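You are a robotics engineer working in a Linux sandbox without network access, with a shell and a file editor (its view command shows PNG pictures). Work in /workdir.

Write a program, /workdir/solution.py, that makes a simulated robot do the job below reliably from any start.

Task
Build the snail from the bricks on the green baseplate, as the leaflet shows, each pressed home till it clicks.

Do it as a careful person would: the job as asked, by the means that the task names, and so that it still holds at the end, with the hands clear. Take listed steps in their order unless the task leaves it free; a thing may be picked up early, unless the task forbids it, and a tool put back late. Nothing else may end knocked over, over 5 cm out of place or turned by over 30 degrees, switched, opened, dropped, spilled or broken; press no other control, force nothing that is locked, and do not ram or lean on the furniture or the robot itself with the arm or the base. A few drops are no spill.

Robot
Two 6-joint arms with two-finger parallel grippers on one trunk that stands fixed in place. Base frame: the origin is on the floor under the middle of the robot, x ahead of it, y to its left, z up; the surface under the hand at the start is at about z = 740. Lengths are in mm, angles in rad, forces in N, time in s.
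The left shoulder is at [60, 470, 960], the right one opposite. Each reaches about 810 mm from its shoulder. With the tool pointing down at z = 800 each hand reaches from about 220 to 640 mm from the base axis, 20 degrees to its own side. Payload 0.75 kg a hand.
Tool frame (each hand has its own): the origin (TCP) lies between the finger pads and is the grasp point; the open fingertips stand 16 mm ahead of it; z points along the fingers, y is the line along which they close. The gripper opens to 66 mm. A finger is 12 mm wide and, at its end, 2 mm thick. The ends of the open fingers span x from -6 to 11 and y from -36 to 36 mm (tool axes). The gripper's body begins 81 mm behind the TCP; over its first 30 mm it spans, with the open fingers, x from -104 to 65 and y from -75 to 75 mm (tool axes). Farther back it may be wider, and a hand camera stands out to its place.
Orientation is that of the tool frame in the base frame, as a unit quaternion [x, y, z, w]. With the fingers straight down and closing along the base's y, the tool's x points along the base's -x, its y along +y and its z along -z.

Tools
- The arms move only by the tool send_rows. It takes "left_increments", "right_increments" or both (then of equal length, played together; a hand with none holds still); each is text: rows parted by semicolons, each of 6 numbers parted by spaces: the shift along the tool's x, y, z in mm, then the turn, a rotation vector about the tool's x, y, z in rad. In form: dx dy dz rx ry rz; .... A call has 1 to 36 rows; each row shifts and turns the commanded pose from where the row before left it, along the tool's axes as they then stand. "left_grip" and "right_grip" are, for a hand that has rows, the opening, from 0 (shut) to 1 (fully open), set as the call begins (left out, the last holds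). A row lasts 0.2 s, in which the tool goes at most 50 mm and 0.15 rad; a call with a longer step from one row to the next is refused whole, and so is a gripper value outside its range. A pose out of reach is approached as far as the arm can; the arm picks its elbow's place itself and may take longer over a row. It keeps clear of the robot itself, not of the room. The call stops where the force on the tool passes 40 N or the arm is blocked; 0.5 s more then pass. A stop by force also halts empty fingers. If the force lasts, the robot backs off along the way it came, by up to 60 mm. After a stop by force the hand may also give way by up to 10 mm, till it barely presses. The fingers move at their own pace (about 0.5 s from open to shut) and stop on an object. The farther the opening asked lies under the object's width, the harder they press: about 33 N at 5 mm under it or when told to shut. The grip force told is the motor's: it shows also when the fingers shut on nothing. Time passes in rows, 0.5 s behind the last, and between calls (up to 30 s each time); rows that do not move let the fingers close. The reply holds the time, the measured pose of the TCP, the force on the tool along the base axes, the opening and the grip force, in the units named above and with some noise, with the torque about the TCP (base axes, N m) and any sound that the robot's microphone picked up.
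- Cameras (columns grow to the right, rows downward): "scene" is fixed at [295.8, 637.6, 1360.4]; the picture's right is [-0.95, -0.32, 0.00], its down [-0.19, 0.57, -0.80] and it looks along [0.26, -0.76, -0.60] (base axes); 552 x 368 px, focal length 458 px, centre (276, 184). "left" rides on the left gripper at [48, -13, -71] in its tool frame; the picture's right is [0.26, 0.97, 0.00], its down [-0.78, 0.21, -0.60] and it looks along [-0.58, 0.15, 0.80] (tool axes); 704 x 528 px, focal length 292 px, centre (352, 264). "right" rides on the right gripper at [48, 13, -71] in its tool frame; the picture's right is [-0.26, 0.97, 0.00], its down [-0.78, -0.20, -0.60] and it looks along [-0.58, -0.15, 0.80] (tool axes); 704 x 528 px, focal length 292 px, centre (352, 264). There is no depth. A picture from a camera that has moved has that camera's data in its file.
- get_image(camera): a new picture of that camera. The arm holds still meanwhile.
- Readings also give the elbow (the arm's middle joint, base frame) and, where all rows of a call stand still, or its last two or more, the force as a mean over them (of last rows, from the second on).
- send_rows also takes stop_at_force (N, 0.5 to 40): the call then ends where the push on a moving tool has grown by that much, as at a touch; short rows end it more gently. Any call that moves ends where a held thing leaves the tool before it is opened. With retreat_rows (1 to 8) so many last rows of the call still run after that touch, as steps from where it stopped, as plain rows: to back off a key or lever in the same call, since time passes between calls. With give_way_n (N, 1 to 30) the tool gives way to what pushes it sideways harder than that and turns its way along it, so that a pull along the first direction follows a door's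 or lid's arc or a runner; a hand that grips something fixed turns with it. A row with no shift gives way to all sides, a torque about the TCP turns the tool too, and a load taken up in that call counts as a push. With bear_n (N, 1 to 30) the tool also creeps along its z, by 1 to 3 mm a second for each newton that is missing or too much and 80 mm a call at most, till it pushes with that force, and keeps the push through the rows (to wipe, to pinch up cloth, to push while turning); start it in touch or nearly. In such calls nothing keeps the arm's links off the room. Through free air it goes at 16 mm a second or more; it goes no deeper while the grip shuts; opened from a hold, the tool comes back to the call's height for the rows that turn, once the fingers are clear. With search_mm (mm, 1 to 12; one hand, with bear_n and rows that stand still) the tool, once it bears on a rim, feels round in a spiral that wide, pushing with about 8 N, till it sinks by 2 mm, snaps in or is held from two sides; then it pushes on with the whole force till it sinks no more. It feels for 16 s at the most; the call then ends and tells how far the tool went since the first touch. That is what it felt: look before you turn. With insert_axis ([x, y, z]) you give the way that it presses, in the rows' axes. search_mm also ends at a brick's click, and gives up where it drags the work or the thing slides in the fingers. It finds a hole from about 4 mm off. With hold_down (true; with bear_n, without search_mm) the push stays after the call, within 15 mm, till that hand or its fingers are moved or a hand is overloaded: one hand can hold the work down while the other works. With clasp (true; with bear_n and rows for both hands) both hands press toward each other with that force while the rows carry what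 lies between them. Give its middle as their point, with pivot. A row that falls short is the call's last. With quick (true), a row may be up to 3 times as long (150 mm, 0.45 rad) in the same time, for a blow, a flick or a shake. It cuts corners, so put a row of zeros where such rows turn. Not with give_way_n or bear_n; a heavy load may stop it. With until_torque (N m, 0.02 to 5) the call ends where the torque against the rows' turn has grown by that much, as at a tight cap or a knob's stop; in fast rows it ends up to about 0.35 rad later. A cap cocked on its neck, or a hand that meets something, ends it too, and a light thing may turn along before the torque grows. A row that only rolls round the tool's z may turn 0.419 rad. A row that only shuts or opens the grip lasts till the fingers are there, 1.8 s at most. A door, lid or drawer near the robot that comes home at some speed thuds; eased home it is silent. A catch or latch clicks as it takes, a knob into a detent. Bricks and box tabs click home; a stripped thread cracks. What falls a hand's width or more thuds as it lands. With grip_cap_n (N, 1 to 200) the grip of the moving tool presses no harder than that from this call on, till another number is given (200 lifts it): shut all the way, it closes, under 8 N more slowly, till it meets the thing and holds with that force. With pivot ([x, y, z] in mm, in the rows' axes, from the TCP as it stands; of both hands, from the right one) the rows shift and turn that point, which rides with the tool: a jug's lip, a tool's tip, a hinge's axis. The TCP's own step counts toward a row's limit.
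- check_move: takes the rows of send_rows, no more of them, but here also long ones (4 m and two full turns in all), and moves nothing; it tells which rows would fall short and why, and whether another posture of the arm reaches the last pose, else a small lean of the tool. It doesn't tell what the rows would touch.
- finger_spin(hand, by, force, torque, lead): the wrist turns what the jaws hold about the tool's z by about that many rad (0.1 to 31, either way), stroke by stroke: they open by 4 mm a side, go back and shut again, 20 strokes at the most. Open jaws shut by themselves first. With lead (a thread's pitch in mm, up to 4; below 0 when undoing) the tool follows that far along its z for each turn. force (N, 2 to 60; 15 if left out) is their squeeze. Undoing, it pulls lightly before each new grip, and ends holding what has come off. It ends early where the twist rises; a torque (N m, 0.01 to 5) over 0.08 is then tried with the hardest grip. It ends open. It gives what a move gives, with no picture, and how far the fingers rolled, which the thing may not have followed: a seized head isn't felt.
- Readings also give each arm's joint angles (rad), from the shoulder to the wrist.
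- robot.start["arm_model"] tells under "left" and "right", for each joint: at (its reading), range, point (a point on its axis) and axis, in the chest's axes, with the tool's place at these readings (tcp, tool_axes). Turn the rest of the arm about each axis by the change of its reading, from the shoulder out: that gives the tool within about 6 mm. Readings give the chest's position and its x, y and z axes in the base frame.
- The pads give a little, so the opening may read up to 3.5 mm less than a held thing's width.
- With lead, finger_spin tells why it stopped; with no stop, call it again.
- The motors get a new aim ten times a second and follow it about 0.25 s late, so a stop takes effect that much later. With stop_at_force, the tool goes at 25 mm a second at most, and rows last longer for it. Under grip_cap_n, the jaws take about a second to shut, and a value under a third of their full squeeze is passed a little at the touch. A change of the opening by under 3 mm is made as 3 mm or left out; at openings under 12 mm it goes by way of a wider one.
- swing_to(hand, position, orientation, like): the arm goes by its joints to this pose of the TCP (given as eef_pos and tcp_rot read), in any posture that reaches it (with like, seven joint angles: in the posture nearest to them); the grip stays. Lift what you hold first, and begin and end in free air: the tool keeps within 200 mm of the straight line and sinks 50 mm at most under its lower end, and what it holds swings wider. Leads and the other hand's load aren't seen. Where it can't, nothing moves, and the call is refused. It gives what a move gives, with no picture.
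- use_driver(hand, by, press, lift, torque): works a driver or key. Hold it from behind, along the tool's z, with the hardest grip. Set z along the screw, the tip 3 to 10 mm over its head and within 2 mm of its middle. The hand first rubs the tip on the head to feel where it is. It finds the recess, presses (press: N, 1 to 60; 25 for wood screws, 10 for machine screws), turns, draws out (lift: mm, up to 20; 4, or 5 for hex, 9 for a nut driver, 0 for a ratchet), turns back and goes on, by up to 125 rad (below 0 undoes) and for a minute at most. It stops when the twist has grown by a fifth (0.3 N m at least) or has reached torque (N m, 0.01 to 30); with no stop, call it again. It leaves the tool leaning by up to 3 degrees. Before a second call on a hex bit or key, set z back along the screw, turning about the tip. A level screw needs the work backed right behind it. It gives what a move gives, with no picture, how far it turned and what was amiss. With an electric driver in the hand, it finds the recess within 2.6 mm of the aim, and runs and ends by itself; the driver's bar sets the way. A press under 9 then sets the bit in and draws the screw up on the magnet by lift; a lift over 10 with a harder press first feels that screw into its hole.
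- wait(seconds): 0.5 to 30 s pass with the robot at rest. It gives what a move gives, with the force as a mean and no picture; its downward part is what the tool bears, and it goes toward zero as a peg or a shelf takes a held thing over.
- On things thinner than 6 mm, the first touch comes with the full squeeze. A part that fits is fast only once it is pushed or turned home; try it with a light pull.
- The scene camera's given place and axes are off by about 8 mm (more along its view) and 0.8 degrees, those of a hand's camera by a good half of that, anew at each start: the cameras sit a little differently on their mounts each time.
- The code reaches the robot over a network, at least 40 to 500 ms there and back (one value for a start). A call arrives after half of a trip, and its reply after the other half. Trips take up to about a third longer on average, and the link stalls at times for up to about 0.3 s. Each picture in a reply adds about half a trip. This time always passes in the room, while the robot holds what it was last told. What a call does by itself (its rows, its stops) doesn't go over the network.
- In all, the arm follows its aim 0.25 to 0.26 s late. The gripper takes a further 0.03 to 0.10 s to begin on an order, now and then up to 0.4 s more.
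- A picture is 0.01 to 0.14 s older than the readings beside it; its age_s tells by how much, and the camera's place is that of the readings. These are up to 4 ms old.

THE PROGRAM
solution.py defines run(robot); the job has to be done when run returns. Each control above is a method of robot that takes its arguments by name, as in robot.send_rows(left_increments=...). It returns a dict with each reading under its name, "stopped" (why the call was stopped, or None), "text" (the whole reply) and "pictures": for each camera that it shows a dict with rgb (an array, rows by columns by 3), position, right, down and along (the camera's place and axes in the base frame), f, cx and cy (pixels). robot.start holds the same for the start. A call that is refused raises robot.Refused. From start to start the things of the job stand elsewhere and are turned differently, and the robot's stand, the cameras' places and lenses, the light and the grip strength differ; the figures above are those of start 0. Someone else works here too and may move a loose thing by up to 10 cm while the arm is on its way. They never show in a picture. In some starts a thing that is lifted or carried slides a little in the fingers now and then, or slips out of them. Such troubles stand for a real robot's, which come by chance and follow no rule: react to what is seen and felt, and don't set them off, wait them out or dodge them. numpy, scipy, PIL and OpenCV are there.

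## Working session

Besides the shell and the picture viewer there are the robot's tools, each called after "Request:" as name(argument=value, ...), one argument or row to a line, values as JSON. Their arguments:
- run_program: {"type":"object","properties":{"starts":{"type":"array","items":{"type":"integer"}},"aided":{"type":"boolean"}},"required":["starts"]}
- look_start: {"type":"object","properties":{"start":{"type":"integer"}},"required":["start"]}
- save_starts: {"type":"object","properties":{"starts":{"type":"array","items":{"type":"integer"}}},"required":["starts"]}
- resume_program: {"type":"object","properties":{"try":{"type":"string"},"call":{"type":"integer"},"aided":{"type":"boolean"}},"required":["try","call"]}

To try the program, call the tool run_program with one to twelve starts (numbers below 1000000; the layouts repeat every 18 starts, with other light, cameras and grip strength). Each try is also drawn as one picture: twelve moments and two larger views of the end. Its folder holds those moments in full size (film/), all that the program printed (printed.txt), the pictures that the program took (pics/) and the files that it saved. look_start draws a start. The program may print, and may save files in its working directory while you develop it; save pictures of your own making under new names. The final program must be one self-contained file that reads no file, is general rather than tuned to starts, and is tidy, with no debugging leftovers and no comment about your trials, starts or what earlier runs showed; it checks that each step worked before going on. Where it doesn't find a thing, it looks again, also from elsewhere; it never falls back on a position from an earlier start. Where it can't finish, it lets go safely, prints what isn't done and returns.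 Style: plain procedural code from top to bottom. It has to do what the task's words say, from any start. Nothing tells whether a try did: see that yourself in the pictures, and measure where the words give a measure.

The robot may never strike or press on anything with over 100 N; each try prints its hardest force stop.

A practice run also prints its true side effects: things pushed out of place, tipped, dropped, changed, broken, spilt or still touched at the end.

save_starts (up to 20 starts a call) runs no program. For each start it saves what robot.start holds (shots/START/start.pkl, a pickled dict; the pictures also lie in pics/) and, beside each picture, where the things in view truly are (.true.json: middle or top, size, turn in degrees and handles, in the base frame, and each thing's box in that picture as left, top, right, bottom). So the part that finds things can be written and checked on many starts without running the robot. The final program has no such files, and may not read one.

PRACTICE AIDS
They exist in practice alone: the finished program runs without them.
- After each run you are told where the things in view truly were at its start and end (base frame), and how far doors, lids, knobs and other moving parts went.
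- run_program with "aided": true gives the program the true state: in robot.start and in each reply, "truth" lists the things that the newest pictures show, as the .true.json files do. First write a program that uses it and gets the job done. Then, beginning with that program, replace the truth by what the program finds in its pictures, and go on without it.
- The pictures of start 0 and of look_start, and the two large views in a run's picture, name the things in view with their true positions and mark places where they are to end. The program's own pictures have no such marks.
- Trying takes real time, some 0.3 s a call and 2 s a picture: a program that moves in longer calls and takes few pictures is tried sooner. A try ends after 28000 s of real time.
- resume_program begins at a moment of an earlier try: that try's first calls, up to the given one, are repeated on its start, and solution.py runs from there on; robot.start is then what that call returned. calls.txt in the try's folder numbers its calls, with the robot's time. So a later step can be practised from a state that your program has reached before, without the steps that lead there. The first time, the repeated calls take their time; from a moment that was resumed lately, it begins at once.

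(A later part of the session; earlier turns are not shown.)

```bash
cd /workdir && sed -n 1,500p p4_job.py
```

```text
# ---------------------------------------------------------------- what stands where

MAP_CORNER, MAP_CELL, MAP_SIZE = np.array([160.0, -720.0, TABLE]), 5.0, (130, 240)
# Ways to look along the table: how far ahead, how high and how much turned the hand is.
VANTAGES = [(450, 180, 0), (350, 170, -0.2), (540, 150, 0.4), (440, 130, -0.5)]


def built_parts():
    return [(SHAPES['base'], SAME)] + [(piece['shape'], piece['place']) for piece in world['built']]


def work():
    """Shape and pose of the baseplate and of what is built on it."""
    return [(shape, world['base'] @ place) for shape, place in built_parts()]


def obstacles(apart_from=None):
    """Shape and pose of all that stands on the table."""
    return work() + [(brick['shape'], brick['pose']) for brick in world['loose'] if brick is not apart_from]


def clearance(points, things):
    return min(distance_to(shape, pose, points).min() for shape, pose in things)


def map_value(name, points):
    cells = np.round((points[:, :2] - MAP_CORNER[:2]) / MAP_CELL).astype(int)
    i, j = cells.clip(0, np.array(MAP_SIZE) - 1).T
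    return world[name][j, i]


def map_table():
    """From the bare table seen so far: the room to its bounds, and the depth past its far ones."""
    covered = np.zeros(MAP_SIZE[::-1], np.uint8)
    for shape, pose in obstacles():
        cells = (apply(pose, shape['hull'])[:, :2] - MAP_CORNER[:2]) / MAP_CELL
        cv2.fillConvexPoly(covered, cv2.convexHull(cells.round().astype(np.int32)), 1)
    known = morph(world['bare'] | morph(covered, cv2.MORPH_DILATE, 5), cv2.MORPH_CLOSE, 3)
    table = largest_part(morph(morph(known, cv2.MORPH_CLOSE, 11), cv2.MORPH_OPEN, 5))
    open_air = np.maximum.accumulate(table[:, ::-1], axis=1)[:, ::-1]
    world['room'] = MAP_CELL * cv2.distanceTransform(np.uint8(table & known), cv2.DIST_L2, 3)
    world['beyond'] = MAP_CELL * cv2.distanceTransform(np.uint8(~open_air), cv2.DIST_L2, 3)
    note_map()


def overhang(points):
    """How far the points reach past the bare table, toward what may stand behind it."""
    return max(0, (map_value('beyond', points) - 0.2 * (points[:, 2] - TABLE)).max())


def could_be(brick):
    """Whether a loose brick can be where it seems: over the table, and not inside the work."""
    spot = spot_of(brick)[None]
    if not brick['astray']:
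        return clearance(spot, work()[:1]) > 4
    core = apply(brick['pose'], brick['shape']['hull'].mean(0, keepdims=True))
    return map_value('room', spot)[0] > 0 and clearance(core, work()) > 0


def bricks_in(view, surface):
    """The loose bricks in a picture; those of the fallen sorts may lie anyhow."""
    snail = np.zeros(view['mask'].shape, int)
    for piece, (shape, pose) in zip(world['built'], work()[1:]):
        snail[silhouette(view, shape, pose)] = 1 + COLOURS.index(piece['colour'])
    found, taken = [], np.zeros_like(view['mask'])
    for number, colour in enumerate(COLOURS, 1):
        kinds = {piece['shape']['kind'] for piece in world['fallen'] if piece['colour'] == colour}
        fallen = [SHAPES[kind] for kind in sorted(kinds)]
        ignored = morph(snail == number if fallen else snail > 0, cv2.MORPH_DILATE, 7 if fallen else 15)
        for brick in find_bricks(view, surface, colour, ignored | taken, fallen, obstacles()):
            taken |= morph(silhouette(view, brick['shape'], brick['pose']), cv2.MORPH_DILATE, 7)
            found.append(brick)
    return [brick for brick in found if could_be(brick)]


def scan(view):
    """Bring the list of loose bricks up to date with a picture. Returns those seen in it."""
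    surface = surfaces(view)
    bare, seen = seen_from_above(view, surface['table'], MAP_CORNER, 1 / MAP_CELL, MAP_SIZE)
    j, i = np.mgrid[:MAP_SIZE[1], :MAP_SIZE[0]]
    eye = (view['pose'][:3, 3] - MAP_CORNER) / MAP_CELL
    world['bare'] |= seen & (bare > 0.5) & (np.hypot(i - eye[0], j - eye[1]) < 1.5 * eye[2])
    found, loose = bricks_in(view, surface), []
    for brick in world['loose']:
        area = silhouette(view, brick['shape'], brick['pose'])
        middle = brick['pose'][None, :3, 3]
        in_sight = pixels(view, middle)[1][0] and norm(middle - view['pose'][:3, 3]) < 350
        if not (in_sight and surface['table'][area & ~view['mask']].mean() > 0.8):
            loose.append(brick)
    for brick in found:
        rivals = [other for other in loose if same_spot(brick, other)]
        if all(brick['grade'] > 0.8 * other['grade'] for other in rivals):
            loose = [other for other in loose if not same_spot(brick, other)] + [brick]
    world['loose'] = loose
    note_scan(view, found)
    return found


def spot_of(brick):
    """The point of the table under a brick's middle."""
    return np.r_[apply(brick['pose'], np.array([0, 0, brick['shape']['height'] / 2]))[:2], TABLE]


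def same_spot(brick, other):
    apart, widths = norm(spot_of(brick) - spot_of(other)), brick['shape']['b'] + other['shape']['b']
    if brick['astray'] or other['astray']:
        return same_sort(brick, other) and apart < 24
    return apart < (max(24, widths - 2) if brick['colour'] == other['colour'] else 0.7 * widths)


def same_sort(brick, other):
    return brick['colour'] == other['colour'] and brick['shape'] is other['shape']


def forget(brick):
    world['loose'] = [other for other in world['loose'] if other is not brick]


# ---------------------------------------------------------------- getting about

def travel(arm, goal, grip=None):
    """Go to a pose over whatever stands on the way."""
    start = tool(arm)
    line = np.linspace(start[:3, 3], goal[:3, 3], 20) * [1, 1, 0] + [0, 0, TABLE]
    top, leaning = TABLE + SHAPES['2x2']['top'], max(norm(pose[:2, 2]) for pose in (start, goal))
    for shape, pose in work() if world['base'] is not None else []:
        if distance_to(shape, frame(pose[:3, :3], [*pose[:2, 3], TABLE]), line).min() < 85 + 150 * leaning:
            top = max(top, pose[2, 3] + shape['top'])
    height = top + 42 + 40 * leaning
    way = [within_reach(arm, raised(pose, height - pose[2, 3]))
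           for pose in (start, goal) if pose[2, 3] < height - 5]
    glide(arm, *way, goal, grip=grip)


def park(arm):
    if not arm['parked']:
        now = tool(arm)
        rest = pointing([330, 400 * arm['side'], 960], -arm['side'] * 0.5)
        glide(arm, within_reach(arm, raised(now, max(0, 890 - now[2, 3]))), rest)
        arm['parked'] = True


def call_on(name):
    """The arm of that name, with the other one out of its way."""
    park(world['left' if name == 'right' else 'right'])
    return world[name]


def overlook(arm, point, height, swing=0.0):
    """Look down on a point, with the camera facing outward but for the swing."""
    pose = pointing([point[0], point[1], TABLE + height], outward(arm, point) + swing)
    travel(arm, within_reach(arm, pose @ flat(height / 6, 0, 0)), grip=66)
    return look(arm)


def sight_baseplate(view, others=()):
    """Find the baseplate anywhere in a picture: its pose and information matrix, or None."""
    parts, guesses = built_parts(), []
    pose = find_baseplate(view)
    if pose is not None:
        guesses = [(guess, 0.35) for guess in alike_poses(SHAPES['base'], pose)
                   if world['built'] or np.cos(yaw_of(guess) - world['heading']) >= 0]
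    if world['base'] is not None:
        guesses.append((track(view, world['base'], parts, others)[0], 0.6))
    best, found = 0, None
    for guess, enough in guesses:
        pose, information = fit(view, guess, parts, others, slack=(50, 0.3))
        match, evidence = rate(view, pose, parts, others)
        if match > enough and evidence > best:
            best, found = evidence, (pose, information)
    if found:
        world['heading'] = yaw_of(found[0])
    return found


def calibrate_on_baseplate(arm, views):
    """Calibrate on these views and on more from round the baseplate. Returns the latter."""
    vantages = [(160, 0.6), (140, -0.6)]
    for _ in range(3):
        sightings, more = [], []

        def write_down(view):
            found = sight_baseplate(view)
            if found:
                sightings.append((view, inv(view['pose']) @ found[0], found[1]))
                world['base'] = flat(*found[0][:2, 3], TABLE, yaw_of(found[0]))

        for view in views:
            write_down(view)
        if world['base'] is None:
            raise Setback('the baseplate is not seen')
        for height, swing in vantages:
            more.append(overlook(arm, world['base'][:3, 3], height, swing))
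            write_down(more[-1])
        base = calibrate(arm, sightings) if len(sightings) > 2 else None
        if base is not None:
            world['base'] = base
            return more
        views, vantages = [], [(190, 0), (160, 0.8), (160, -0.8), (130, 0.3), (130, -0.3)]
    raise Setback('the camera could not be calibrated')


def sweep(arm, x, height, swing):
    """Pictures from along the arm's side of the table."""
    views = []
    for y in range(-470, 0, 90) if arm['side'] < 0 else range(400, 0, -90):
        lean = -0.15 if abs(y) > 100 else 0.05
        pose = pointing([x, y, TABLE + height], -arm['side'] * (1.31 + swing), lean)
        travel(arm, within_reach(arm, pose), grip=66)
        views.append(look(arm))
    return views


def survey(x, height, swing):
    """Look over the whole table with both hands; the first time, calibrate them too."""
    for brick in world['loose']:
        brick['grade'] = 0
    for name in ('right', 'left'):
        arm = call_on(name)
        anchor(arm)
        views = sweep(arm, x, height, swing)
        if arm['mount'] is arm['given_mount']:
            arm['corners'] = finger_corners(views, arm['mount'])
            known = world['base']
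            views += calibrate_on_baseplate(arm, views)
            if name == 'left' and norm(gap(world['base'], known)[:2]) < 32:
                relocate(arm, gap(world['base'], known)[:3] * [1, 1, 0])
                world['base'] = known
        for view in views:
            scan(placed_view(arm, view))
    map_table()
    note_loose()


def refind_baseplate(arm):
    """Look for the baseplate round where it last was."""
    for height, swing in ((150, 0), (200, 0.5), (200, -0.5), (240, 0)):
        view = overlook(arm, world['base'][:3, 3], height, swing)
        found = sight_baseplate(view)
        if found:
            world['base'] = found[0]
            scan(view)
            return
    raise Setback('the baseplate is not seen')


# ---------------------------------------------------------------- picking and putting

WIDEST = 56
# The hand's lean on taking a brick and on letting it go, to turn it onto another face.
TURNING_LEANS = [(0.78, -0.72), (-0.72, 0.78), (0.78, -0.45), (-0.45, 0.78), (0.62, -0.55), (-0.55, 0.62)]


def grasp_on(shape, yaw, lean=0.0, higher=0.0):
    """The tool's pose in a piece's axes, and the width between the fingers."""
    a, b, sin, cos = shape['a'], shape['b'], abs(np.sin(yaw)), abs(np.cos(yaw))
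    slope = shape['kind'] == 'slope'
    tips = 0 if shape['height'] < BRICK or (slope and sin > cos) else 6 + higher
    tips = max(tips, 10 * (shape['kind'] == 'round'))
    middle = [-3 * slope * cos, 0, tips + 6 * (np.cos(lean) + np.sin(lean))]
    width = min(2 * (b * cos + a * sin), (2 * b + 13 * sin) / max(cos, 0.1))
    return pointing(middle, yaw, lean) @ flat(0, 0, 6 - TIP), width


def awkwardness(arm, pose, width, things):
    """A cost for having the open hand at a pose; infinite where it cannot be."""
    q = posture(arm, pose)
    if q is None or stretch(arm, raised(pose, 45)) > 596 or abs(q[SPIN]) > 2.9:
        return np.inf
    points = apply(pose, hand_points(width + 16))
    room = clearance(points, things)
    if room < 0.5:
        return np.inf
    return (8 * max(0, 7 - room) + 2 * overhang(points) + 3 * abs(q[SPIN]) + 10 * abs(q[ROLL])
            + max(0, stretch(arm, pose) - 570) + 60 * norm(pose[:2, 2]))


def grasp_options(arm, brick, grasps):
    """The ways to take a brick, the easiest first: cost, its pose, the grasp and the width."""
    options, things = [], obstacles(apart_from=brick)
    for pose in alike_poses(brick['shape'], brick['pose']):
        for grasp, width, extra in grasps:
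            cost = extra + awkwardness(arm, pose @ grasp, width, things)
            if cost < np.inf and width < WIDEST:
                options.append((cost, pose, grasp, width))
    return sorted(options, key=lambda option: option[0])


def hand_yaw(piece):
    """The hand faces the snail's head; for the round bricks, which stand abreast, across it."""
    across = np.pi / 2 if piece['shape']['kind'] == 'round' else 0
    return across - yaw_of(piece['place'])


def building_grasp(brick, piece):
    """The way for the right hand to take a brick for that piece's place; else None."""
    options = grasp_options(world['right'], brick, [(*grasp_on(piece['shape'], hand_yaw(piece)), 0)])
    return options[0] if options and options[0][0] < 70 else None


def holds(arm):
    held = arm['held']
    return held is not None and held['narrowest'] < arm['width'] < held['widest']


def close_on(arm, brick, pose, grasp, width):
    """Go down round a brick and shut the hand on it."""
    goal, shape = pose @ grasp, brick['shape']
    for leeway in (2.5, 3.5, 5):
        glide(arm, raised(goal, 24), step=10, grip=width + 18)
        glide(arm, raised(goal, 6), step=5)
        sink(arm, goal[2, 3] - (2 if shape['height'] < BRICK else 0))
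        miss = gap(tool(arm), goal)
        if norm(miss[:2]) < leeway and miss[2] > -3.5:
            break
        note('regrasp', miss[:3], arm['lag'] * 1000)
        glide(arm, raised(goal, 24), step=10)
        anchor(arm)
    else:
        raise Setback('the fingers did not get round the brick')
    set_grip(arm, 0)
    place = inv(tool(arm)) @ pose
    place[1, 3] = 0
    arm['held'] = dict(colour=brick['colour'], shape=shape, place=place, higher=0,
                       lying=resting(shape['hull'], pose[:3, :3]),
                       narrowest=min(width, 2 * shape['b']) - 7, widest=width + 3)
    note('grasp miss', miss[:3], 'width', arm['width'])
    if not holds(arm):
        raise Setback('the brick is not well in the hand')


def let_go(arm):
    arm['held'] = None
    ease_off(arm)
    set_grip(arm, arm['width'] + 13)


def find_again(view, brick):
    """The brick as a picture from close by shows it near its last place; else None."""
    forget(brick)
    there = [seen for seen in scan(view) if norm(spot_of(seen) - spot_of(brick)) < 25
             and (seen['colour'] == brick['colour'] or not brick['astray'])]
    if there:
        return next((seen for seen in there if same_sort(seen, brick)), None)
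    shape = brick['shape']
    lying = resting(shape['hull'], brick['pose'][:3, :3]) if brick['astray'] else SAME
    foot = np.r_[spot_of(brick)[:2], brick['floor']]
    pose = best_pose(view, shape, lying, foot, (18, 18)) @ lying
    note('by edges', rate(view, pose, [(shape, SAME)])[0])
    if rate(view, pose, [(shape, SAME)])[0] < 0.68:
        return None
    world['loose'].append(dict(brick, pose=pose if brick['astray'] else levelled(pose)))
    return world['loose'][-1]


def pick(arm, brick, option):
    """Make sure of a brick from close by and lift it. Returns False if another grasp is due."""
    cost, expected, grasp, width = option
    travel(arm, raised(expected @ grasp, 45), grip=66)
    anchor(arm)
    seen = find_again(look(arm), brick)
    if seen is None:
        raise Setback('the brick is not where it was')
    change = min((gap(expected, pose) for pose in alike_poses(seen['shape'], seen['pose'])),
                 key=lambda change: norm(change[3:]))
    spin = 0 if seen['shape']['kind'] == 'round' and not seen['astray'] else change[5]
    pose = frame(turn([0, 0, spin]) @ expected[:3, :3], expected[:3, 3] + change[:3])
    note('pick', arm['name'], seen['colour'], seen['shape']['kind'], pose[:3, 3], 'off', change, 'lean', norm(grasp[:2, 2]), 'cost', cost, 'ASTRAY' * seen['astray'])
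    if seen['astray'] != brick['astray'] or norm(change[3:5]) > 0.3:
        return False
    if (norm(change[:3]) + 30 * abs(spin) > 1.5
            and awkwardness(arm, pose @ grasp, width, obstacles(seen)) > cost + 40):
        return False
    forget(seen)
    close_on(arm, seen, pose, grasp, width)
    glide(arm, within_reach(arm, raised(tool(arm), 42)), step=12)
    if not holds(arm):
        raise Setback('the brick slipped out')
    return True


def put(arm, pose):
    """Set the held brick down on the table and leave it."""
    held = arm['held']
    goal = pose @ inv(held['place'])
    travel(arm, raised(goal, 40))
    if not holds(arm):
        raise Setback('the brick slipped out')
    world['loose'].append(dict(colour=held['colour'], shape=held['shape'], pose=pose, grade=0,
                               astray=pose[2, 2] < 0.9, floor=TABLE))
    glide(arm, raised(goal, 8), step=5)
    sink(arm, goal[2, 3] - 1.5)
    let_go(arm)
    glide(arm, within_reach(arm, raised(goal, 45)), step=12)


def free_spots(shape, things):
    """Points of the table with room for a brick and the fingers."""
    spots = grid(np.arange(240, 680, 12), np.arange(-560, 400, 12), [TABLE])[:, :3, 3]
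    spots = spots[map_value('room', spots) > shape['radius'] + 14]
    for other, pose in things:
        spots = spots[distance_to(other, pose, spots) > shape['radius'] + 20]
    return spots


def put_option(arm, brick, grasp, width, spots, suits):
    """The easiest spot that suits and the brick's pose there, with a cost; else None."""
    things, best = obstacles(apart_from=brick), None
    shoulder = arm['point'][SHOULDER]
    reach = norm(spots[:, :2] - shoulder[:2], axis=1) - arm['hand_length'] * norm(grasp[:2, 2])
    spots = spots[(reach > 280) & (reach < 585)]
    spots = spots[np.argsort(norm(spots - brick['pose'][:3, 3], axis=1))]
    for spot in np.r_[spots[:16], spots[16::max(1, len(spots) // 24)]]:
        cost = 0.05 * norm(spot - brick['pose'][:3, 3])
        for swing in (0, 0.6, -0.6, 1.5, -1.5):
            pose = flat(*spot, outward(arm, spot) + swing - yaw_of(grasp) + np.pi)
            total = cost + awkwardness(arm, pose @ grasp, width, things)
            if total < (best[0] if best else np.inf) and suits(pose):
                best = total, pose
    return best


def ways_to_take(brick):
    """The easiest grasp for each hand and each lean: arm, option and the hand's pose on letting go."""
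    shape, ways = brick['shape'], []
    sides = np.arange(0, 2 * np.pi / shape['alike'] - 0.01, np.pi / 2)
    manners = [(0, 0, 0), (0, 6, 25), (0.3, 0, 25), (-0.3, 0, 25), (0.6, 0, 50), (-0.6, 0, 50)]
    for lean in (0, 0.15, 0.3, 0.45, 0.6, 0.7):
        grasps = [(*grasp_on(shape, side + askew, lean, higher),
                   extra + 40 * (shape['kind'] == 'slope') * abs(np.sin(side)))
                  for side in sides for askew, higher, extra in manners[:2 if shape['alike'] > 4 else 6]]
        ways += [(arm, option, option[2]) for arm in (world['right'], world['left'])
                 for option in grasp_options(arm, brick, grasps)[:1]]
    return ways


def ways_to_take_fallen(brick, things, leans, askews=(0,)):
    """As ways_to_take, for a brick that lies anyhow; leans pairs those on taking and on letting go.

    Ways that turn the brick are given only if they bring it nearer to upright.
    """
    shape, pose, ways = brick['shape'], brick['pose'], []
    hull = apply(pose, shape['hull'])
    middle = apply(pose, np.array([0, 0, 5 if shape['kind'] == 'slope' else shape['height'] / 2]))
    sides = [np.arctan2(axis[1], axis[0]) + side for axis in pose[:3, :3].T if abs(axis[2]) < 0.45
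             for side in (-np.pi / 2, np.pi / 2)]
    too_long = abs(pose[2, 1]) > 0.7 and 2 * shape['a'] > WIDEST
    for side, askew, (lean, release_lean) in itertools.product(sides, askews, leans):
        lowest = max(brick['floor'], hull[:, 2].min()) + 2 + 6 * (np.cos(lean) + abs(np.sin(lean)))
        hand = pointing([*middle[:2], max(middle[2], lowest)], side + askew, lean) @ flat(0, 0, 6 - TIP)
        width = 2 * np.abs((hull - middle) @ hand[:3, 1]).max()
        release = pointing([0, 0, 0], 0, release_lean)
        after = release @ inv(hand) @ pose
        bottom = np.r_[apply(after, shape['hull']), apply(release, hand_points(width))][:, 2].min()
        release = flat(*-spot_of(dict(brick, pose=after))[:2], 1 - bottom) @ release
        if width < WIDEST and (lean == release_lean or too_long or after[2, 2] > (-0.5 if pose[2, 2] < -0.85 else 0.5)):
            for arm in (world['right'], world['left']):
                cost = awkwardness(arm, hand, width, things) + 80 * abs(askew)
                cost += 200 * (1.5 - abs(lean - release_lean)) * (lean != release_lean)
                if cost < np.inf:
                    ways.append((arm, (cost, pose, inv(pose) @ hand, width), release))
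    return ways


def shift_brick(brick, spots, suits=lambda pose: True, ways=None):
    """Carry a brick to one of the spots with either hand. Returns False if there is no way."""
    if ways is None and brick['astray']:
        leans = [(lean, lean) for lean in (0, 0.3, -0.3, 0.6, -0.6)]
        ways = ways_to_take_fallen(brick, obstacles(apart_from=brick), leans, span(0.5, 0.25))
    elif ways is None:
        ways = ways_to_take(brick)
    plans = []
    for arm, option, release in sorted(ways, key=lambda way: way[1][0])[:16]:
        if all(option[0] < plan[0] for plan in plans):
            lying = release @ inv(option[2])
            target = put_option(arm, brick, release, option[3], spots, lambda foot: suits(foot @ lying))
            if target:
                plans.append((option[0] + target[0], arm['name'], option, target[1] @ lying))
    if not plans:
        return False
    _, name, option, pose = min(plans, key=lambda plan: plan[0])
    arm = call_on(name)
    note('shift', name, brick['colour'], brick['shape']['kind'], brick['pose'][:3, 3], 'to', pose[:3, 3], 'up', brick['pose'][2, 2], pose[2, 2])
    if pick(arm, brick, option):
        put(arm, pose)
        if brick['astray']:
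            scan(overlook(arm, pose[:3, 3], 110))
    return True


def set_right(brick):
    """Do one step toward having a fallen brick upright on the table."""
    things = obstacles(apart_from=brick)
    spots = free_spots(brick['shape'], things)

    def can_be_turned(pose):
        return ways_to_take_fallen(dict(brick, pose=pose, floor=TABLE), things, TURNING_LEANS[:2])

    if brick['pose'][2, 2] < 0.8 and (
            shift_brick(brick, spots, ways=ways_to_take_fallen(brick, things, TURNING_LEANS))
```

```bash
cd /workdir && sed -n 500,1000p p4_job.py
```

```text
            shift_brick(brick, spots, ways=ways_to_take_fallen(brick, things, TURNING_LEANS))
            or shift_brick(brick, spots, can_be_turned)):
        return
    if not shift_brick(brick, spots[norm(spots - spot_of(brick), axis=1) > 70]):
        forget(brick)
        raise Setback('a fallen brick cannot be reached')


def reach_of(name, points):
    return norm(points[..., :2] - world[name]['point'][SHOULDER][:2], axis=-1)


def bring_in(brick, piece):
    """Do one step toward having a brick where the right hand can build with it."""
    things, point = obstacles(apart_from=brick), brick['pose'][:3, 3]
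    grasp, width = grasp_on(brick['shape'], hand_yaw(piece))

    def suits(pose):
        return any(awkwardness(world['right'], alike @ grasp, width, things) < 35
                   for alike in alike_poses(brick['shape'], pose))

    spots = free_spots(brick['shape'], things)
    reach = reach_of('right', spots)
    if (shift_brick(brick, spots[reach < 575], suits)
            or shift_brick(brick, spots[reach < min(660, reach_of('right', point) - 40)])):
        return
    for other in sorted(world['loose'], key=lambda other: norm(other['pose'][:3, 3] - point)):
        if other is not brick:
            spots = free_spots(other['shape'], obstacles(apart_from=other))
            if shift_brick(other, spots[(norm(spots - point, axis=1) > 110) & (reach_of('left', spots) > 730)]):
                return
    raise Setback('the brick cannot be reached')


# ---------------------------------------------------------------- the baseplate's place

def easy_to_build_on(base):
    """Whether the right hand reaches all places well, and faces roughly along the snail."""
    reach = reach_of('right', apply(base, np.array([[-80, 0, 0], [64, 0, 0]])))
    askew = wrapped(yaw_of(base) - outward(world['right'], base[:3, 3]))
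    margin = 1 if world['built'] else 0
    return (reach.min() > 320 - 40 * margin and reach.max() < 565 + 15 * margin
            and abs(askew) < 0.9 + 0.35 * margin)


def swept(start, end):
    """The baseplate at poses along its way."""
    way = gap(start, end)
    return [(SHAPES['base'], flat(*(start[:3, 3] + share * way[:3]), yaw_of(start) + share * way[5]))
            for share in np.linspace(0, 1, 9)]


def in_the_way(things):
    return [brick for brick in world['loose']
            if clearance(spot_of(brick)[None], things) < brick['shape']['radius'] + 9]


def building_place():
    """Where to draw the baseplate to: near, over few bricks, and clear of the hand-over."""
    arm, options = world['right'], []
    handover = free_spots(SHAPES['2x4'], [])
    handover = handover[(reach_of('right', handover) < 575) & (reach_of('left', handover) < 660)]
    for reach in (410, 440, 470):
        for angle in np.arange(0, 1.1, 0.07):
            middle = arm['point'][SHOULDER][:2] + reach * np.array([np.cos(angle), np.sin(angle)])
            for askew in span(0.6, 0.2):
                place = flat(*middle, TABLE, angle + askew)
                start = min(alike_poses(SHAPES['base'], world['base'])[:1 if world['built'] else 2],
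                            key=lambda pose: abs(gap(pose, place)[5]))
                way = swept(start, place)
                room = min(map_value('room', apply(pose, shape['hull'])).min() for shape, pose in way[4:])
                blocked = (distance_to(SHAPES['base'], place, handover) < 56).sum() / max(1, len(handover))
                cost = (50 * len(in_the_way(way)) + 0.3 * norm(gap(start, place)[:2]) + 40 * abs(askew)
                        + 30 * abs(gap(start, place)[5]) + 20 * max(0, 18 - room) + 250 * blocked ** 2)
                options.append((cost, start, place))
    return min(options, key=lambda option: option[0])[1:]


def baseplate_grip(arm, start, end):
    """The tool's pose in the baseplate's axes for holding four studs in a line."""
    things, options = obstacles()[1:], []
    holds_at = [(x, 0, yaw) for x in np.arange(-88, 89, PITCH) for yaw in (0, np.pi)]
    holds_at += [(x, 8, yaw) for x in span(48, PITCH) for yaw in (np.pi / 2, -np.pi / 2)]
    for x, y, yaw in holds_at:
        for lean in (0, 0.15, 0.3, 0.45, 0.6):
            grip = pointing([x, y, THIN], yaw, lean) @ flat(-4 if lean else 0, 0, -TIP - 4 * lean)
            cost = awkwardness(arm, start @ grip, 44, things) + 0.4 * abs(x)
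            if cost < np.inf:
                options.append((cost, grip))
    for _, grip in sorted(options, key=lambda option: option[0]):
        if all(posture(arm, raised(pose @ grip, height)) is not None
               for _, pose in swept(start, end) for height in (-4, 40)):
            return grip
    raise Setback('the baseplate is out of reach')


def drag_baseplate(start, end):
    """Take the baseplate by its studs and draw it along the table."""
    arm = call_on('right')
    grip = baseplate_grip(arm, start, end)
    note('drag plate', start[:2, 3], np.degrees(yaw_of(start)), 'to', end[:2, 3], np.degrees(yaw_of(end)), 'lean', norm(grip[:2, 2]))
    travel(arm, within_reach(arm, raised(start @ grip, 70)), grip=66)
    anchor(arm)
    world.update(base=start, heading=yaw_of(start))
    see_work(arm, look(arm), ())
    if norm(gap(start, world['base'])[:2]) > 12:
        return
    way = [pose @ grip for _, pose in swept(world['base'], end)]
    glide(arm, raised(way[0], 24), step=10, grip=60)
    glide(arm, raised(way[0], 10), step=5)
    glide(arm, raised(way[0], -4), step=4, touching=True)
    set_grip(arm, 48)
    note('drag grip', arm['width'], gap(way[0], tool(arm))[:3])
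    glide(arm, *(raised(pose, -3) for pose in way[1:]), step=12, touching=True)
    set_grip(arm, 60)
    swing_shoulder(arm, 5)
    glide(arm, raised(way[-1], 40), step=10)
    world.update(base=end, heading=yaw_of(end))
    refind_baseplate(arm)


def ready_baseplate():
    """Clear a way for the baseplate and draw it along till it is easy to build on."""
    for _ in range(25):
        for pose in alike_poses(SHAPES['base'], world['base'])[:1 if world['built'] else 2]:
            if easy_to_build_on(pose):
                world.update(base=pose, heading=yaw_of(pose))
                return
        start, end = building_place()
        way = swept(start, end)
        for brick in in_the_way(way):
            spots = free_spots(brick['shape'], obstacles(apart_from=brick) + way)
            handy = (reach_of('right', spots) < 575) & (reach_of('left', spots) > 700)
            if shift_brick(brick, spots[handy]) or shift_brick(brick, spots):
                break
        else:
            drag_baseplate(start, end)
    raise Setback('the baseplate could not be brought within reach')


# ---------------------------------------------------------------- building

def see_held(arm, view):
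    """Measure how the brick sits in the fingers; it has slid only if the picture clearly says so."""
    held, hand = arm['held'], tool(arm)
    if not holds(arm):
        raise Setback('the brick slipped out')
    parts, last = [(held['shape'], SAME)], held.get('seen', held['place'])
    slides = grid(span(10, 1), [0], span(8, 1), span(0.36, 0.04), axis=1)
    slid = seek(view, hand, [(held['shape'], last)], slides, sigma=2.0)[0] @ last
    kept = fit(view, hand @ last, parts, slack=(1.5, 0.008))[0]
    slid = fit(view, slid, parts, slack=(2, 0.03), widths=(4, 2.5, 1.5, 1, 0.8))[0]
    better = rate(view, slid, parts)[0] - rate(view, kept, parts)[0]
    middle = apply(slid, np.array([[0, 0, held['shape']['height'] / 2]]))
    has_slid = better > (0.08 if 'seen' in held else 0.02) and clearance(middle, obstacles()) > 0
    pose = slid if has_slid else kept
    if has_slid or 'seen' not in held:
        held['seen'] = inv(hand) @ pose
    ray = pose[:3, 3] - view['pose'][:3, 3]
    pose = flat(*(ray / ray[2] * held['higher'])) @ pose
    held['place'] = inv(hand) @ pose
    note_slid(has_slid)
    return pose


def see_work(arm, view, others):
    """Measure where the baseplate and what is built on it now are."""
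    pose, match = track(view, world['base'], built_parts(), others)
    if match < 0.5:
        found = sight_baseplate(view, others)
        if found is None:
            raise Setback('the baseplate is not where it was')
        pose = found[0]
    world['base'] = pose


def misfit(piece, pose):
    """How far the piece's studs are off their places sideways, and how high it stands."""
    place = world['base'] @ piece['place']
    if piece['shape']['kind'] == 'round':
        x, y, z = apply(inv(place), pose[:3, 3])
        return np.hypot(x, y), z
    shape = piece['shape']
    feet = grid([8 - shape['a'], shape['a'] - 8], [-8, 8])[:, :3, 3]
    off = apply(inv(place) @ pose, feet) - feet
    return norm(off[:, :2], axis=1).max(), off[:, 2].mean()


def stands_near_place(piece, pose):
    return any(sideways < 5 and height < 7
               for sideways, height in (misfit(piece, alike) for alike in alike_poses(piece['shape'], pose)))


def check_hand_and_work(arm, piece):
    view = look(arm)
    pose = see_held(arm, view)
    see_work(arm, view, [(piece['shape'], pose)])
    note_work(arm, view, piece, pose)
    return misfit(piece, pose)


def on_its_studs(sideways, height):
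    """Whether a piece has sunk from the tops of the studs onto their rims."""
    return sideways < np.interp(height, [3.0, 3.8, 4.6, 4.7], [2.0, 1.0, 0.6, 0])


def hand_for(arm, piece, height, back=0.0):
    """The tool's pose that has the held brick at a height over its place, off its neighbour."""
    before = world['built'][-1]['place'] if world['built'] else SAME
    away = piece['place'][:3, 3] - before[:3, 3]
    away *= back / norm(away) if abs(away[2]) < 1 else 0
    return world['base'] @ flat(*away[:2], height) @ piece['place'] @ inv(arm['held']['place'])


def come_down(arm, piece):
    """Bring the held brick to where a short swing of the shoulder will land it on its studs."""
    q = posture(arm, hand_for(arm, piece, STUD_HEIGHT, 0.5))
    if q is None:
        raise Setback('the baseplate has been moved out of reach')
    glide(arm, hand_for(arm, piece, 26, 4), step=10)
    landing, jacobian = forward(arm, q + arm['error'])
    rise = 5 * jacobian[:, SHOULDER] / jacobian[2, SHOULDER]
    glide(arm, frame(turn(rise[3:]) @ landing[:3, :3], landing[:3, 3] + rise[:3]), step=4)


def lift_off(arm, piece, height):
    """Lift the held piece off the studs bit by bit. Returns False if the work lifts with it."""
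    level = (world['base'] @ piece['place'])[2, 3]
    for rise in (3, 3.5, 4.5, 5, 5.5, 6):
        swing_shoulder(arm, rise)
        if check_hand_and_work(arm, piece)[1] > max(5, height + 1):
            return True
        lifted = (world['base'] @ piece['place'])[2, 3] - level
        if lifted > 2:
            note('sticks', lifted)
            swing_shoulder(arm, -lifted, force=4)
            return False
    raise Setback('the brick does not lift')


def seat(arm, piece):
    """Set the held piece on its studs, trying till it sinks onto their rims, and let go.

    A round brick shows too little to judge its distance by: each touch on the stud corrects
    that, and only a click or its sticking tells that it is on.
    """
    single, touching = piece['shape']['kind'] == 'round', False
    world.update(clicked=False, on_place=piece)
    sideways, height = check_hand_and_work(arm, piece)
    for tries_left in range(24, -1, -1):
        if (touching or height < 5) and not lift_off(arm, piece, height):
            break
        if not tries_left:
            raise Setback('the brick did not go onto its studs')
        if single and touching and sideways < 3:
            arm['held']['higher'] += 0.7 * np.clip(STUD_HEIGHT - height, -3, 3)
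            check_hand_and_work(arm, piece)
        goal = hand_for(arm, piece, STUD_HEIGHT)
        height, miss = landing_miss(arm, goal)
        touching = 0.8 < height < 9 and norm(miss[:2]) < 3.5 and norm(miss[3:]) < 0.027
        if touching:
            nudge(arm, goal, piece['shape']['radius'])
            swing_shoulder(arm, -landing_miss(arm, goal)[0], force=6)
        else:
            note('again', height, miss[:2], np.degrees(miss[3:]))
            come_down(arm, piece)
        sideways, height = check_hand_and_work(arm, piece)
        if single and touching and sideways < 1.5:
            push_till_click(arm, (3, 6))
            note('pushed', _D.get('force'), world['clicked'])
        if world['clicked'] or (not single and on_its_studs(sideways, height)):
            break
    if single:
        push_till_click(arm, (3, 6, 9, 12))
    let_go(arm)


def pressing_pose(piece):
    """The fingertips on the middle of those of a piece's studs that have studs under them."""
    shape = piece['shape']
    under = np.vstack([apply(place, part['studs']) for part, place in built_parts()])
    feet = apply(piece['place'], shape['studs'] * [1, 1, 0])
    borne = norm(feet[:, None] - under, axis=2).min(1) < 1
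    middle = shape['studs'][borne].mean(0) + [4 * (shape['kind'] == 'slope'), 0, STUD_HEIGHT + TIP]
    return world['base'] @ piece['place'] @ pointing(middle, hand_yaw(piece))


def inspect(arm, piece):
    """The pose of a piece that was left on its place, as seen from just over it."""
    glide(arm, raised(pressing_pose(piece), 30), step=10)
    view, parts = look(arm), [(piece['shape'], SAME)]
    see_work(arm, view, [(piece['shape'], world['base'] @ piece['place'])])
    others = work()
    near = grid(span(7, 1), span(7, 1), [0, 2, 4], span(0.16, 0.04))
    pose = seek(view, world['base'] @ piece['place'], parts, near, others)[0]
    pose = fit(view, pose, parts, others, slack=(2, 0.008))[0]
    note_work(arm, view, piece, pose, others)
    sideways, height = misfit(piece, pose)
    if rate(view, pose, parts, others)[0] < 0.42 + 0.03 * min(sideways, 7) or height < -2.4:
        world['on_place'] = None
        raise Setback('the brick is not on its place')
    return pose


def push_till_click(arm, forces):
    """Push down harder and harder till there is a click or the hand gives way; then ease off."""
    resting, floor = arm['aim'].copy(), tool(arm)[2, 3] - 9
    for force in forces:
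        if world['clicked'] or tool(arm)[2, 3] < floor:
            break
        note_force(force)
        if not bear(arm, resting, force):
            return
    bear(arm, resting, 0)


def press(arm, piece):
    """Press a piece home with the fingertips."""
    top, studs = pressing_pose(piece), len(piece['shape']['studs'])
    glide(arm, raised(top, 20), step=10, grip=14 if studs > 1 else 0)
    glide(arm, raised(top, 6), step=4)
    swing_shoulder(arm, top[2, 3] - tool(arm)[2, 3] + 1, force=3)
    push_till_click(arm, range(min(6 + 2 * studs, 18), 44 + 2 * studs if studs > 1 else 28, 4))
    note('pressed', _D.get('force'), world['clicked'], gap(top, tool(arm))[:3])
    swing_shoulder(arm, 6)
    set_grip(arm, 50)


def see_home(arm, piece):
    """Press a piece that stands on its place till it is home; seat it anew if it stands askew."""
    presses = 0
    for _ in range(12):
        pose = inspect(arm, piece)
        sideways, height = misfit(piece, pose)
        if sideways < 3 and (height < 4.5 if world['clicked'] else height < 2 and presses > 1):
            world['on_place'] = None
            return
        if presses < 4 and (sideways < 2.5 and height < 3 or sideways < 1.4 and height < (3.8 if presses else 5.5)):
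            press(arm, piece)
            presses += 1
        else:
            close_on(arm, piece, pose, *grasp_on(piece['shape'], hand_yaw(piece)))
            seat(arm, piece)
            presses = 0
    raise Setback('the brick is not home')


def fix(arm, piece):
    """Fit the held brick in its place."""
    travel(arm, hand_for(arm, piece, 45))
    world.update(clicked=False, on_place=piece)
    anchor(arm)
    check_hand_and_work(arm, piece)
    come_down(arm, piece)
    seat(arm, piece)
    see_home(arm, piece)


def to_do():
    return [piece for piece in PIECES if not any(piece is done for done in world['built'])]


def missing():
    """The pieces still to be built in of whose sort too few are known on the table."""
    return [piece for piece in to_do() if sum(same_sort(piece, brick) for brick in world['loose'])
            < sum(same_sort(piece, other) for other in to_do())]


def empty_hand(arm):
    """Put down on the table what the hand holds, unless that already stands on its place."""
    if holds(arm):
        held = dict(arm['held'], pose=tool(arm) @ arm['held']['place'])
        if not (world['on_place'] and stands_near_place(world['on_place'], held['pose'])):
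            world['on_place'] = None
            target = put_option(arm, held, held['lying'] @ inv(held['place']), arm['width'],
                                free_spots(held['shape'], obstacles()), lambda foot: True)
            if target:
                return put(arm, target[1] @ held['lying'])
    let_go(arm)


def recover():
    """After a setback: empty the hands and look about, also for bricks that may have fallen."""
    if 'room' in world:
        world['fallen'] += missing()
        for arm in (world['right'], world['left']):
            if not arm['parked']:
                empty_hand(arm)
                scan(overlook(arm, tool(arm)[:3, 3], 130))
        refind_baseplate(call_on('right'))


def work_on(piece, vantages):
    """Do the next step that a piece needs. Returns True once it is home."""
    arm = world['right']
    if world['on_place']:
        travel(call_on('right'), raised(pressing_pose(piece), 30), grip=50)
        anchor(arm)
        see_home(arm, piece)
        return True
    if vantages and missing() or 'room' not in world:
        survey(*vantages.pop(0))
        return False
    for brick in world['loose']:
        if brick['astray']:
            if not could_be(brick):
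                forget(brick)
            elif same_sort(brick, piece) and stands_near_place(piece, brick['pose']):
                forget(brick)
                world['on_place'] = piece
            else:
                set_right(brick)
            return False
    ready_baseplate()
    bricks = sorted((brick for brick in world['loose'] if same_sort(brick, piece)),
                    key=lambda brick: reach_of('right', spot_of(brick)))
    if not bricks:
        raise Setback('no such brick is seen')
    for brick in bricks:
        option = building_grasp(brick, piece)
        if option:
            if not pick(call_on('right'), brick, option):
                return False
            fix(arm, piece)
            return True
    bring_in(bricks[0], piece)
    return False


def add_piece(piece):
    """Find a brick for the piece and build it in. Returns whether that was done."""
    vantages, troubled, setbacks = list(VANTAGES), False, 0
    world['fallen'] = [brick for brick in world['loose'] if brick['astray']]
    for _ in range(40):
        try:
            if troubled:
                recover()
                troubled = False
            if work_on(piece, vantages):
                return True
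        except (Setback, world['robot'].Refused) as setback:
            note('SETBACK', setback)
            troubled, setbacks = True, setbacks + 1
            vantages = vantages or VANTAGES[setbacks % len(VANTAGES):][:1]
            if setbacks > 12:
                break
    return False


def lies_on(piece, other):
    """Whether a piece sits on studs of the other."""
    feet = apply(piece['place'], piece['shape']['studs'] * [1, 1, 0])
    return norm(feet[:, None] - apply(other['place'], other['shape']['studs']), axis=2).min() < 1


def go_over_snail():
    """Something has come off: press each uppermost piece home again, or put it back."""
    world['popped'] = False
    for piece in list(world['built']):
        if not any(lies_on(other, piece) for other in world['built']):
            world.update(built=[other for other in world['built'] if other is not piece],
                         on_place=piece, clicked=False)
            if add_piece(piece):
                world['built'].append(piece)


def withdraw(arm):
    """Empty the hand and take it away from the work, in a few tries if need be."""
    for _ in range(4):
        try:
            if not arm['parked']:
                empty_hand(arm)
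            return park(arm)
        except (Setback, world['robot'].Refused) as setback:
            print('The %s hand is not yet clear: %s' % (arm['name'], setback))


def run(robot):
    world.clear()
    world.update(robot=robot, base=None, heading=0.0, loose=[], fallen=[], built=[], on_place=None,
                 popped=False, bare=np.zeros(MAP_SIZE[::-1], bool))
    for name in ('left', 'right'):
        world[name] = make_arm(robot.start, name)
    for piece in PIECES:
        note('=== PIECE', len(world['built']), piece['colour'], piece['shape']['kind'])
        if not add_piece(piece):
            break
        world['built'].append(piece)
        if world['popped']:
            go_over_snail()
    for name in ('right', 'left'):
        withdraw(world[name])
    for piece in to_do():
        print('Not built in:', piece['colour'], piece['shape']['kind'])
```

```bash
cd /workdir && cat v/t_fall.py && cat replay.py && cat dbg.py && ls runs | tail -20
```

```text
import sys, time; sys.path.insert(0, '/workdir')
import numpy as np, cv2, replay, solution as S
run = int(sys.argv[1]); cases = [tuple(map(int, a.split(':'))) for a in sys.argv[2:] if ':' in a]
tiles = []
for s, k in cases:
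    arm, view = replay.load('runs/%03d_start%d' % (run, s), k)
    S.world['room'] = np.full(S.MAP_SIZE[::-1], 50.)
    if '-f' in sys.argv: S.world['fallen'] = [S.PIECES[len(S.world['built'])]]
    G = []; S.note_guess = lambda *a: G.append(a)
    t = time.time(); found = S.bricks_in(view, S.surfaces(view)); t = time.time() - t
    img = cv2.resize(view['rgb'][..., ::-1], None, fx=2, fy=2, interpolation=cv2.INTER_CUBIC); c = np.array([704, 400])
    for b in found:
        if not b['astray']: continue
        P, _ = S.visible_edges(view, b['pose'], [(b['shape'], S.SAME)], ())
        uv = S.project(view, S.apply(np.linalg.inv(view['pose']) @ b['pose'], P)) * 2 + .5; c = uv.mean(0).astype(int)
        for u, v in uv: cv2.circle(img, (int(u), int(v)), 1, (255, 0, 255), -1)
    print(s, k, '%.1fs' % t, '; '.join('%s %s %s z%.0f up%s m%.2f ev%.0f%s' % (b['colour'], b['shape']['kind'], np.round(S.spot_of(b)[:2]), b['pose'][2, 3], np.round(b['pose'][2, :3], 1), S.rate(view, b['pose'], [(b['shape'], S.SAME)])[0], b['evidence'], '*' * b['astray']) for b in found if b['astray'] or any(S.same_sort(b, p) for p in S.world['fallen'])))
    if '-v' in sys.argv:
        for g in sorted(G, key=lambda g: -g[5] * g[6] ** 2)[:7]: print('    ', g[0]['kind'], np.round(g[1][2, :3], 1), g[2], np.round(g[3][:3, 3]), *('%.2f' % x for x in g[4:]))
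    tile = cv2.copyMakeBorder(img, 200, 200, 200, 200, 0)[c[1]:c[1] + 400, c[0]:c[0] + 400].copy()
    cv2.putText(tile, '%d:%d' % (s, k), (5, 20), 0, .7, (0, 255, 0), 2); tiles.append(tile)
while len(tiles) % 4: tiles.append(tiles[0] * 0)
cv2.imwrite('v/a.jpg', np.vstack([np.hstack(tiles[i:i+4]) for i in range(0, len(tiles), 4)]))
"""load(run, k) -> (arm, view) with solution.world set as at the k-th look of that run."""
import glob, json, os, pickle, cv2, numpy as np
import solution as S
for n in dir(S):
    if n.startswith('note'): setattr(S, n, lambda *a: None)
_c = {}
def states(run):
    d = glob.glob('/workdir/runs/%03d_*' % run)[0] if isinstance(run, int) else run
    if d not in _c:
        L = []
        with open(d + '/states.pkl', 'rb') as f:
            while True:
                try: L.append(pickle.load(f))
                except EOFError: break
        fs = sorted((f for f in glob.glob(d + '/pics/*.png') if not os.path.basename(f).startswith('000')), key=lambda f: int(os.path.basename(f).split('_')[0]))
        _c[d] = L, fs
    return _c[d]
def load(run, k):
    L, fs = states(run); st = pickle.loads(pickle.dumps(L[k]))
    w = st['world']; fill = lambda b: dict(dict(astray=False, floor=S.TABLE), **dict(b, shape=S.SHAPES[b['shape']]))
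    w['loose'] = [fill(b) for b in w['loose']]; w['fallen'] = [fill(b) for b in w.get('fallen', [])]
    for n in ('left', 'right'):
        w[n]['held'] = w[n]['held'] and fill(w[n]['held'])
        if w[n]['given']: w[n]['mount'] = w[n]['given_mount']
    S.world.clear(); S.world.update(w, built=S.PIECES[:st['nbuilt']], bare=np.zeros(S.MAP_SIZE[::-1], bool))
    j = json.load(open(fs[k][:-3] + 'json')); j['rgb'] = cv2.imread(fs[k])[..., ::-1].copy()
    arm = S.world[st['arm']]
    return arm, S.placed_view(arm, dict(S.make_view(j), q=st['q'], width=st['width'], t=st['t'], truth=st['truth'], file=fs[k]))
def at(run, t):
    return min(range(len(states(run)[0])), key=lambda k: abs(states(run)[0][k]['t'] - t))


# ---- development only
import time as _time
_D = dict(t=0.0, n=0, calls=0, looks=0, states=[], t0=_time.time())
def _fmt(a):
    if isinstance(a, (float, np.floating)): return '%.2f' % a
    if isinstance(a, np.ndarray): return '[' + ' '.join('%.1f' % v for v in a.ravel()) + ']'
    return str(a)
def note(*a): print('%6.0f c%d' % (_D['t'], _D['calls']), *map(_fmt, a), file=open('out.txt', 'a'))
def note_reply(r):
    _D['t'] = r.get('time_s', _D['t']); _D['calls'] += 1; _D['reply'] = r
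    extra = [l for l in r.get('text', '').split('\n') if l and not l.startswith(('left_', 'right_', 'time_s', 'chest', 'stops so far', 'truth')) and 'joints allow' not in l]
    extra = [l for l in extra if l != 'taken']
    if _D['calls'] > 2 and (extra or r.get('stopped')): note('   >>', str(extra)[:260])
def _show(T): return np.r_[T[:3, 3], Rotation.from_matrix(T[:3, :3]).as_euler('xyz', degrees=True)]
def _draw(view, items, name):
    s = 1.5; img = cv2.resize(view['rgb'][..., ::-1], None, fx=s, fy=s, interpolation=cv2.INTER_CUBIC)
    for pose, parts, others, col in items:
        P, _ = visible_edges(view, pose, parts, others)
        for u, v in project(view, apply(inv(view['pose']) @ pose, P)):
            cv2.circle(img, (int(((u+.5)*s-.5)*16), int(((v+.5)*s-.5)*16)), 10, col, -1, cv2.LINE_AA, 4)
    cv2.imwrite('d_%03d_%s.jpg' % (_D['n'], name), img, [1, 80]); _D['n'] += 1
def note_work(arm, view, piece, pose, others=()):
    m = rate(view, pose, [(piece['shape'], SAME)], others)[0]
    held = _show(frame(np.diag([-1, 1, -1])) @ arm['held']['place'])[[0, 1, 2, 4]] if arm['held'] else 'left'
    note('   d%d k%d rel' % (_D['n'], _D['looks'] - 1), _show(inv(world['base'] @ piece['place']) @ pose), 'base', _show(world['base'])[[0, 1, 2, 5]], 'held', held, rate(view, world['base'], built_parts(), [(piece['shape'], pose)])[0], m, 'SLID' if _D.pop('slid', 0) else '')
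    _draw(view, [(world['base'], built_parts(), [(piece['shape'], pose)], (255, 0, 255)), (pose, [(piece['shape'], SAME)], others, (255, 255, 0))], 'p%d' % len(world['built']))
def note_loose():
    note('loose', len(world['loose']), '; '.join('%s %s %.0f,%.0f' % (b['colour'], b['shape']['kind'], *b['pose'][:2, 3]) for b in sorted(world['loose'], key=lambda b: b['colour'])), 'base', _show(world['base'])[[0, 1, 5]])
def note_map():
    im = np.dstack([world['bare']*120, world['room'].clip(0, 60)*4, world['beyond'].clip(0, 60)*4]).astype(np.uint8)
    im = cv2.resize(im, None, fx=3, fy=3, interpolation=cv2.INTER_NEAREST)
    for shape, pose in obstacles():
        cv2.polylines(im, [cv2.convexHull(((apply(pose, shape['hull'])[:, :2]-MAP_CORNER[:2])/MAP_CELL*3+1).astype(np.int32))], True, (255, 255, 255))
    cv2.imwrite('map.png', im)

def note_guess(shape, lying, floor, foot, *a):
    if _D.get('guesses'): print('   guess', shape['kind'], 'up', _fmt(lying[2, :3]), floor, _fmt(_show(foot)), *map(_fmt, a))
def note_scan(view, found):
    if world['fallen']:
        note('   scan d%d k%d' % (_D['n'], _D['looks'] - 1), '; '.join('%s %s %s up %s ev %.0f%s' % (b['colour'], b['shape']['kind'], _fmt(b['pose'][:3, 3]), _fmt(b['pose'][2, :3]), b['evidence'], ' ASTRAY' * b['astray']) for b in found if b['astray'] or any(same_sort(b, p) for p in world['fallen'])))
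        _draw(view, [(b['pose'], [(b['shape'], SAME)], (), (0, 0, 255) if b['astray'] else (255, 255, 0)) for b in found], 'scan')
def note_slid(flag): _D['slid'] = flag
def note_force(force): _D['force'] = force
def note_look(arm, view):
    import pickle
    w = {k: v for k, v in world.items() if k not in ('robot', 'bare', 'room', 'beyond', 'built')}
    strip = lambda b: dict(b, shape=b['shape']['kind'])
    w['loose'] = [strip(b) for b in w['loose']]; w['fallen'] = [strip(b) for b in w['fallen']]; w['on_place'] = None
    for n in ('left', 'right'): w[n] = dict(w[n], held=w[n]['held'] and strip(w[n]['held']), given=w[n]['mount'] is w[n]['given_mount'])
    with open('states.pkl', 'ab') as f: pickle.dump(dict(world=w, nbuilt=len(world['built']), arm=arm['name'], t=_D['t'], q=view['q'], width=view['width'], truth=_D['reply'].get('truth')), f)
    _D['looks'] += 1
_run = run
def run(robot):
    try: _run(robot)
    finally: note('END real', _time.time() - _D['t0'], 'cpu', _time.process_time(), 'looks', _D['looks'])
030_start23
030_start26
030_start29
030_start30
030_start33
030_start34
030_start36
031_start0
031_start10
031_start13
031_start2
031_start5
031_start9
032_start13
033_start0
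033_start10
033_start13
033_start2
033_start5
033_start9
```

```bash
cd /workdir && cat v/x_drop.py && cat make.sh dl.sh lg.sh && nproc && free -g
```

```text
# ---- dev test: drop bricks on purpose to practise the recovery
_pick = pick
_X = dict(rng=None, done=set())
def pick(arm, brick, option):
    ok = _pick(arm, brick, option)
    if _X['rng'] is None: _X['rng'] = np.random.default_rng(int(abs(world['robot'].start['left_eef_pos'][0] * 10 + world['robot'].start['right_eef_pos'][1] * 1000)))
    rng, n = _X['rng'], len(world['built'])
    if ok and arm['name'] == 'right' and not brick['astray'] and n not in _X['done'] and same_sort(brick, PIECES[n]) and easy_to_build_on(world['base']):
        _X['done'].add(n)
        if rng.random() < 0.5:
            now, there = tool(arm), hand_for(arm, PIECES[n], 45)
            share = rng.choice([0, 0.3, 0.5, 0.7, 0.9, 1.0])
            lean = rng.choice([0, 0.25, 0.7, -0.5])
            way = gap(now, there)
            p = now[:3, 3] + share * way[:3]
            p[2] = now[2, 3] if share == 0 else max(there[2, 3], 812)
            goal = frame(turn(share * way[3:]) @ now[:3, :3], p) @ moved(np.r_[0, 0, 0, 0, lean, 0])
            try:
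                travel(arm, within_reach(arm, goal))
            except Setback:
                note('DROP not reachable')
            note('DROP', brick['colour'], brick['shape']['kind'], 'share', share, 'lean', lean, tool(arm)[:3, 3])
            set_grip(arm, 66); set_grip(arm, 0)
            raise Setback('dropped on purpose')
    return ok
_scan = scan
def scan(view):
    found = _scan(view)
    t = _D['reply'].get('truth')
    if world['fallen'] and t and not _X.get('shown'):
        _X['shown'] = True; note(str(t)[:600])
    return found
#!/bin/bash
cd /workdir
if [ "$1" = final ]; then cat p1_model.py p2_sight.py p3_arm.py p4_job.py | grep -v -E '^\s*note(_[a-z]+)?\(' > solution.py
else cat p1_model.py p2_sight.py p3_arm.py p4_job.py dbg.py $2 > solution.py; fi
python -c "import solution" && wc -l solution.py
#!/bin/bash
# dl.sh run start t0 t1 : drop-recovery log, condensed
grep -E "DROP|SETBACK|shift|scan d.*ASTRAY|>>|PIECE|regrasp|grasp miss.*XX" $(printf "runs/%03d_start%s/out.txt" $1 $2) | grep -v "heard: click" | awk -v a=$3 -v b=$4 '$1>=a && $1<=b' | sed -E 's/^ *//; s/ c[0-9]+ +/ /; s/([0-9]{3})\.[0-9]([] ])/\1\2/g; s/ \(the readings.*//; s/; [a-z]+ [0-9a-z]+ \[[^]]*\] up \[0 0 1\] ev [0-9]+//g' | cut -c1-${W:-130}
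#!/bin/bash
# lg.sh run start [from to] : log lines ; without from/to only the notable ones
f=$(printf "/workdir/runs/%03d_start%s/out.txt" $1 $2)
if [ -n "$3" ]; then awk -v a=$3 -v b=$4 '$1>=a && $1<=b' $f | grep -v "'taken'" | sed 's/^ *//' | cut -c1-${W:-190}
else grep -E "SETBACK|END|>>|drag|draw|again|SLID|False|NB" $f | grep -v -E "heard: click'|'taken'" | sed 's/^ *//' | cut -c1-${W:-150}; fi
2
               total        used        free      shared  buff/cache   available
Mem:               3           0           3           0           0           3
Swap:              0           0           0
```

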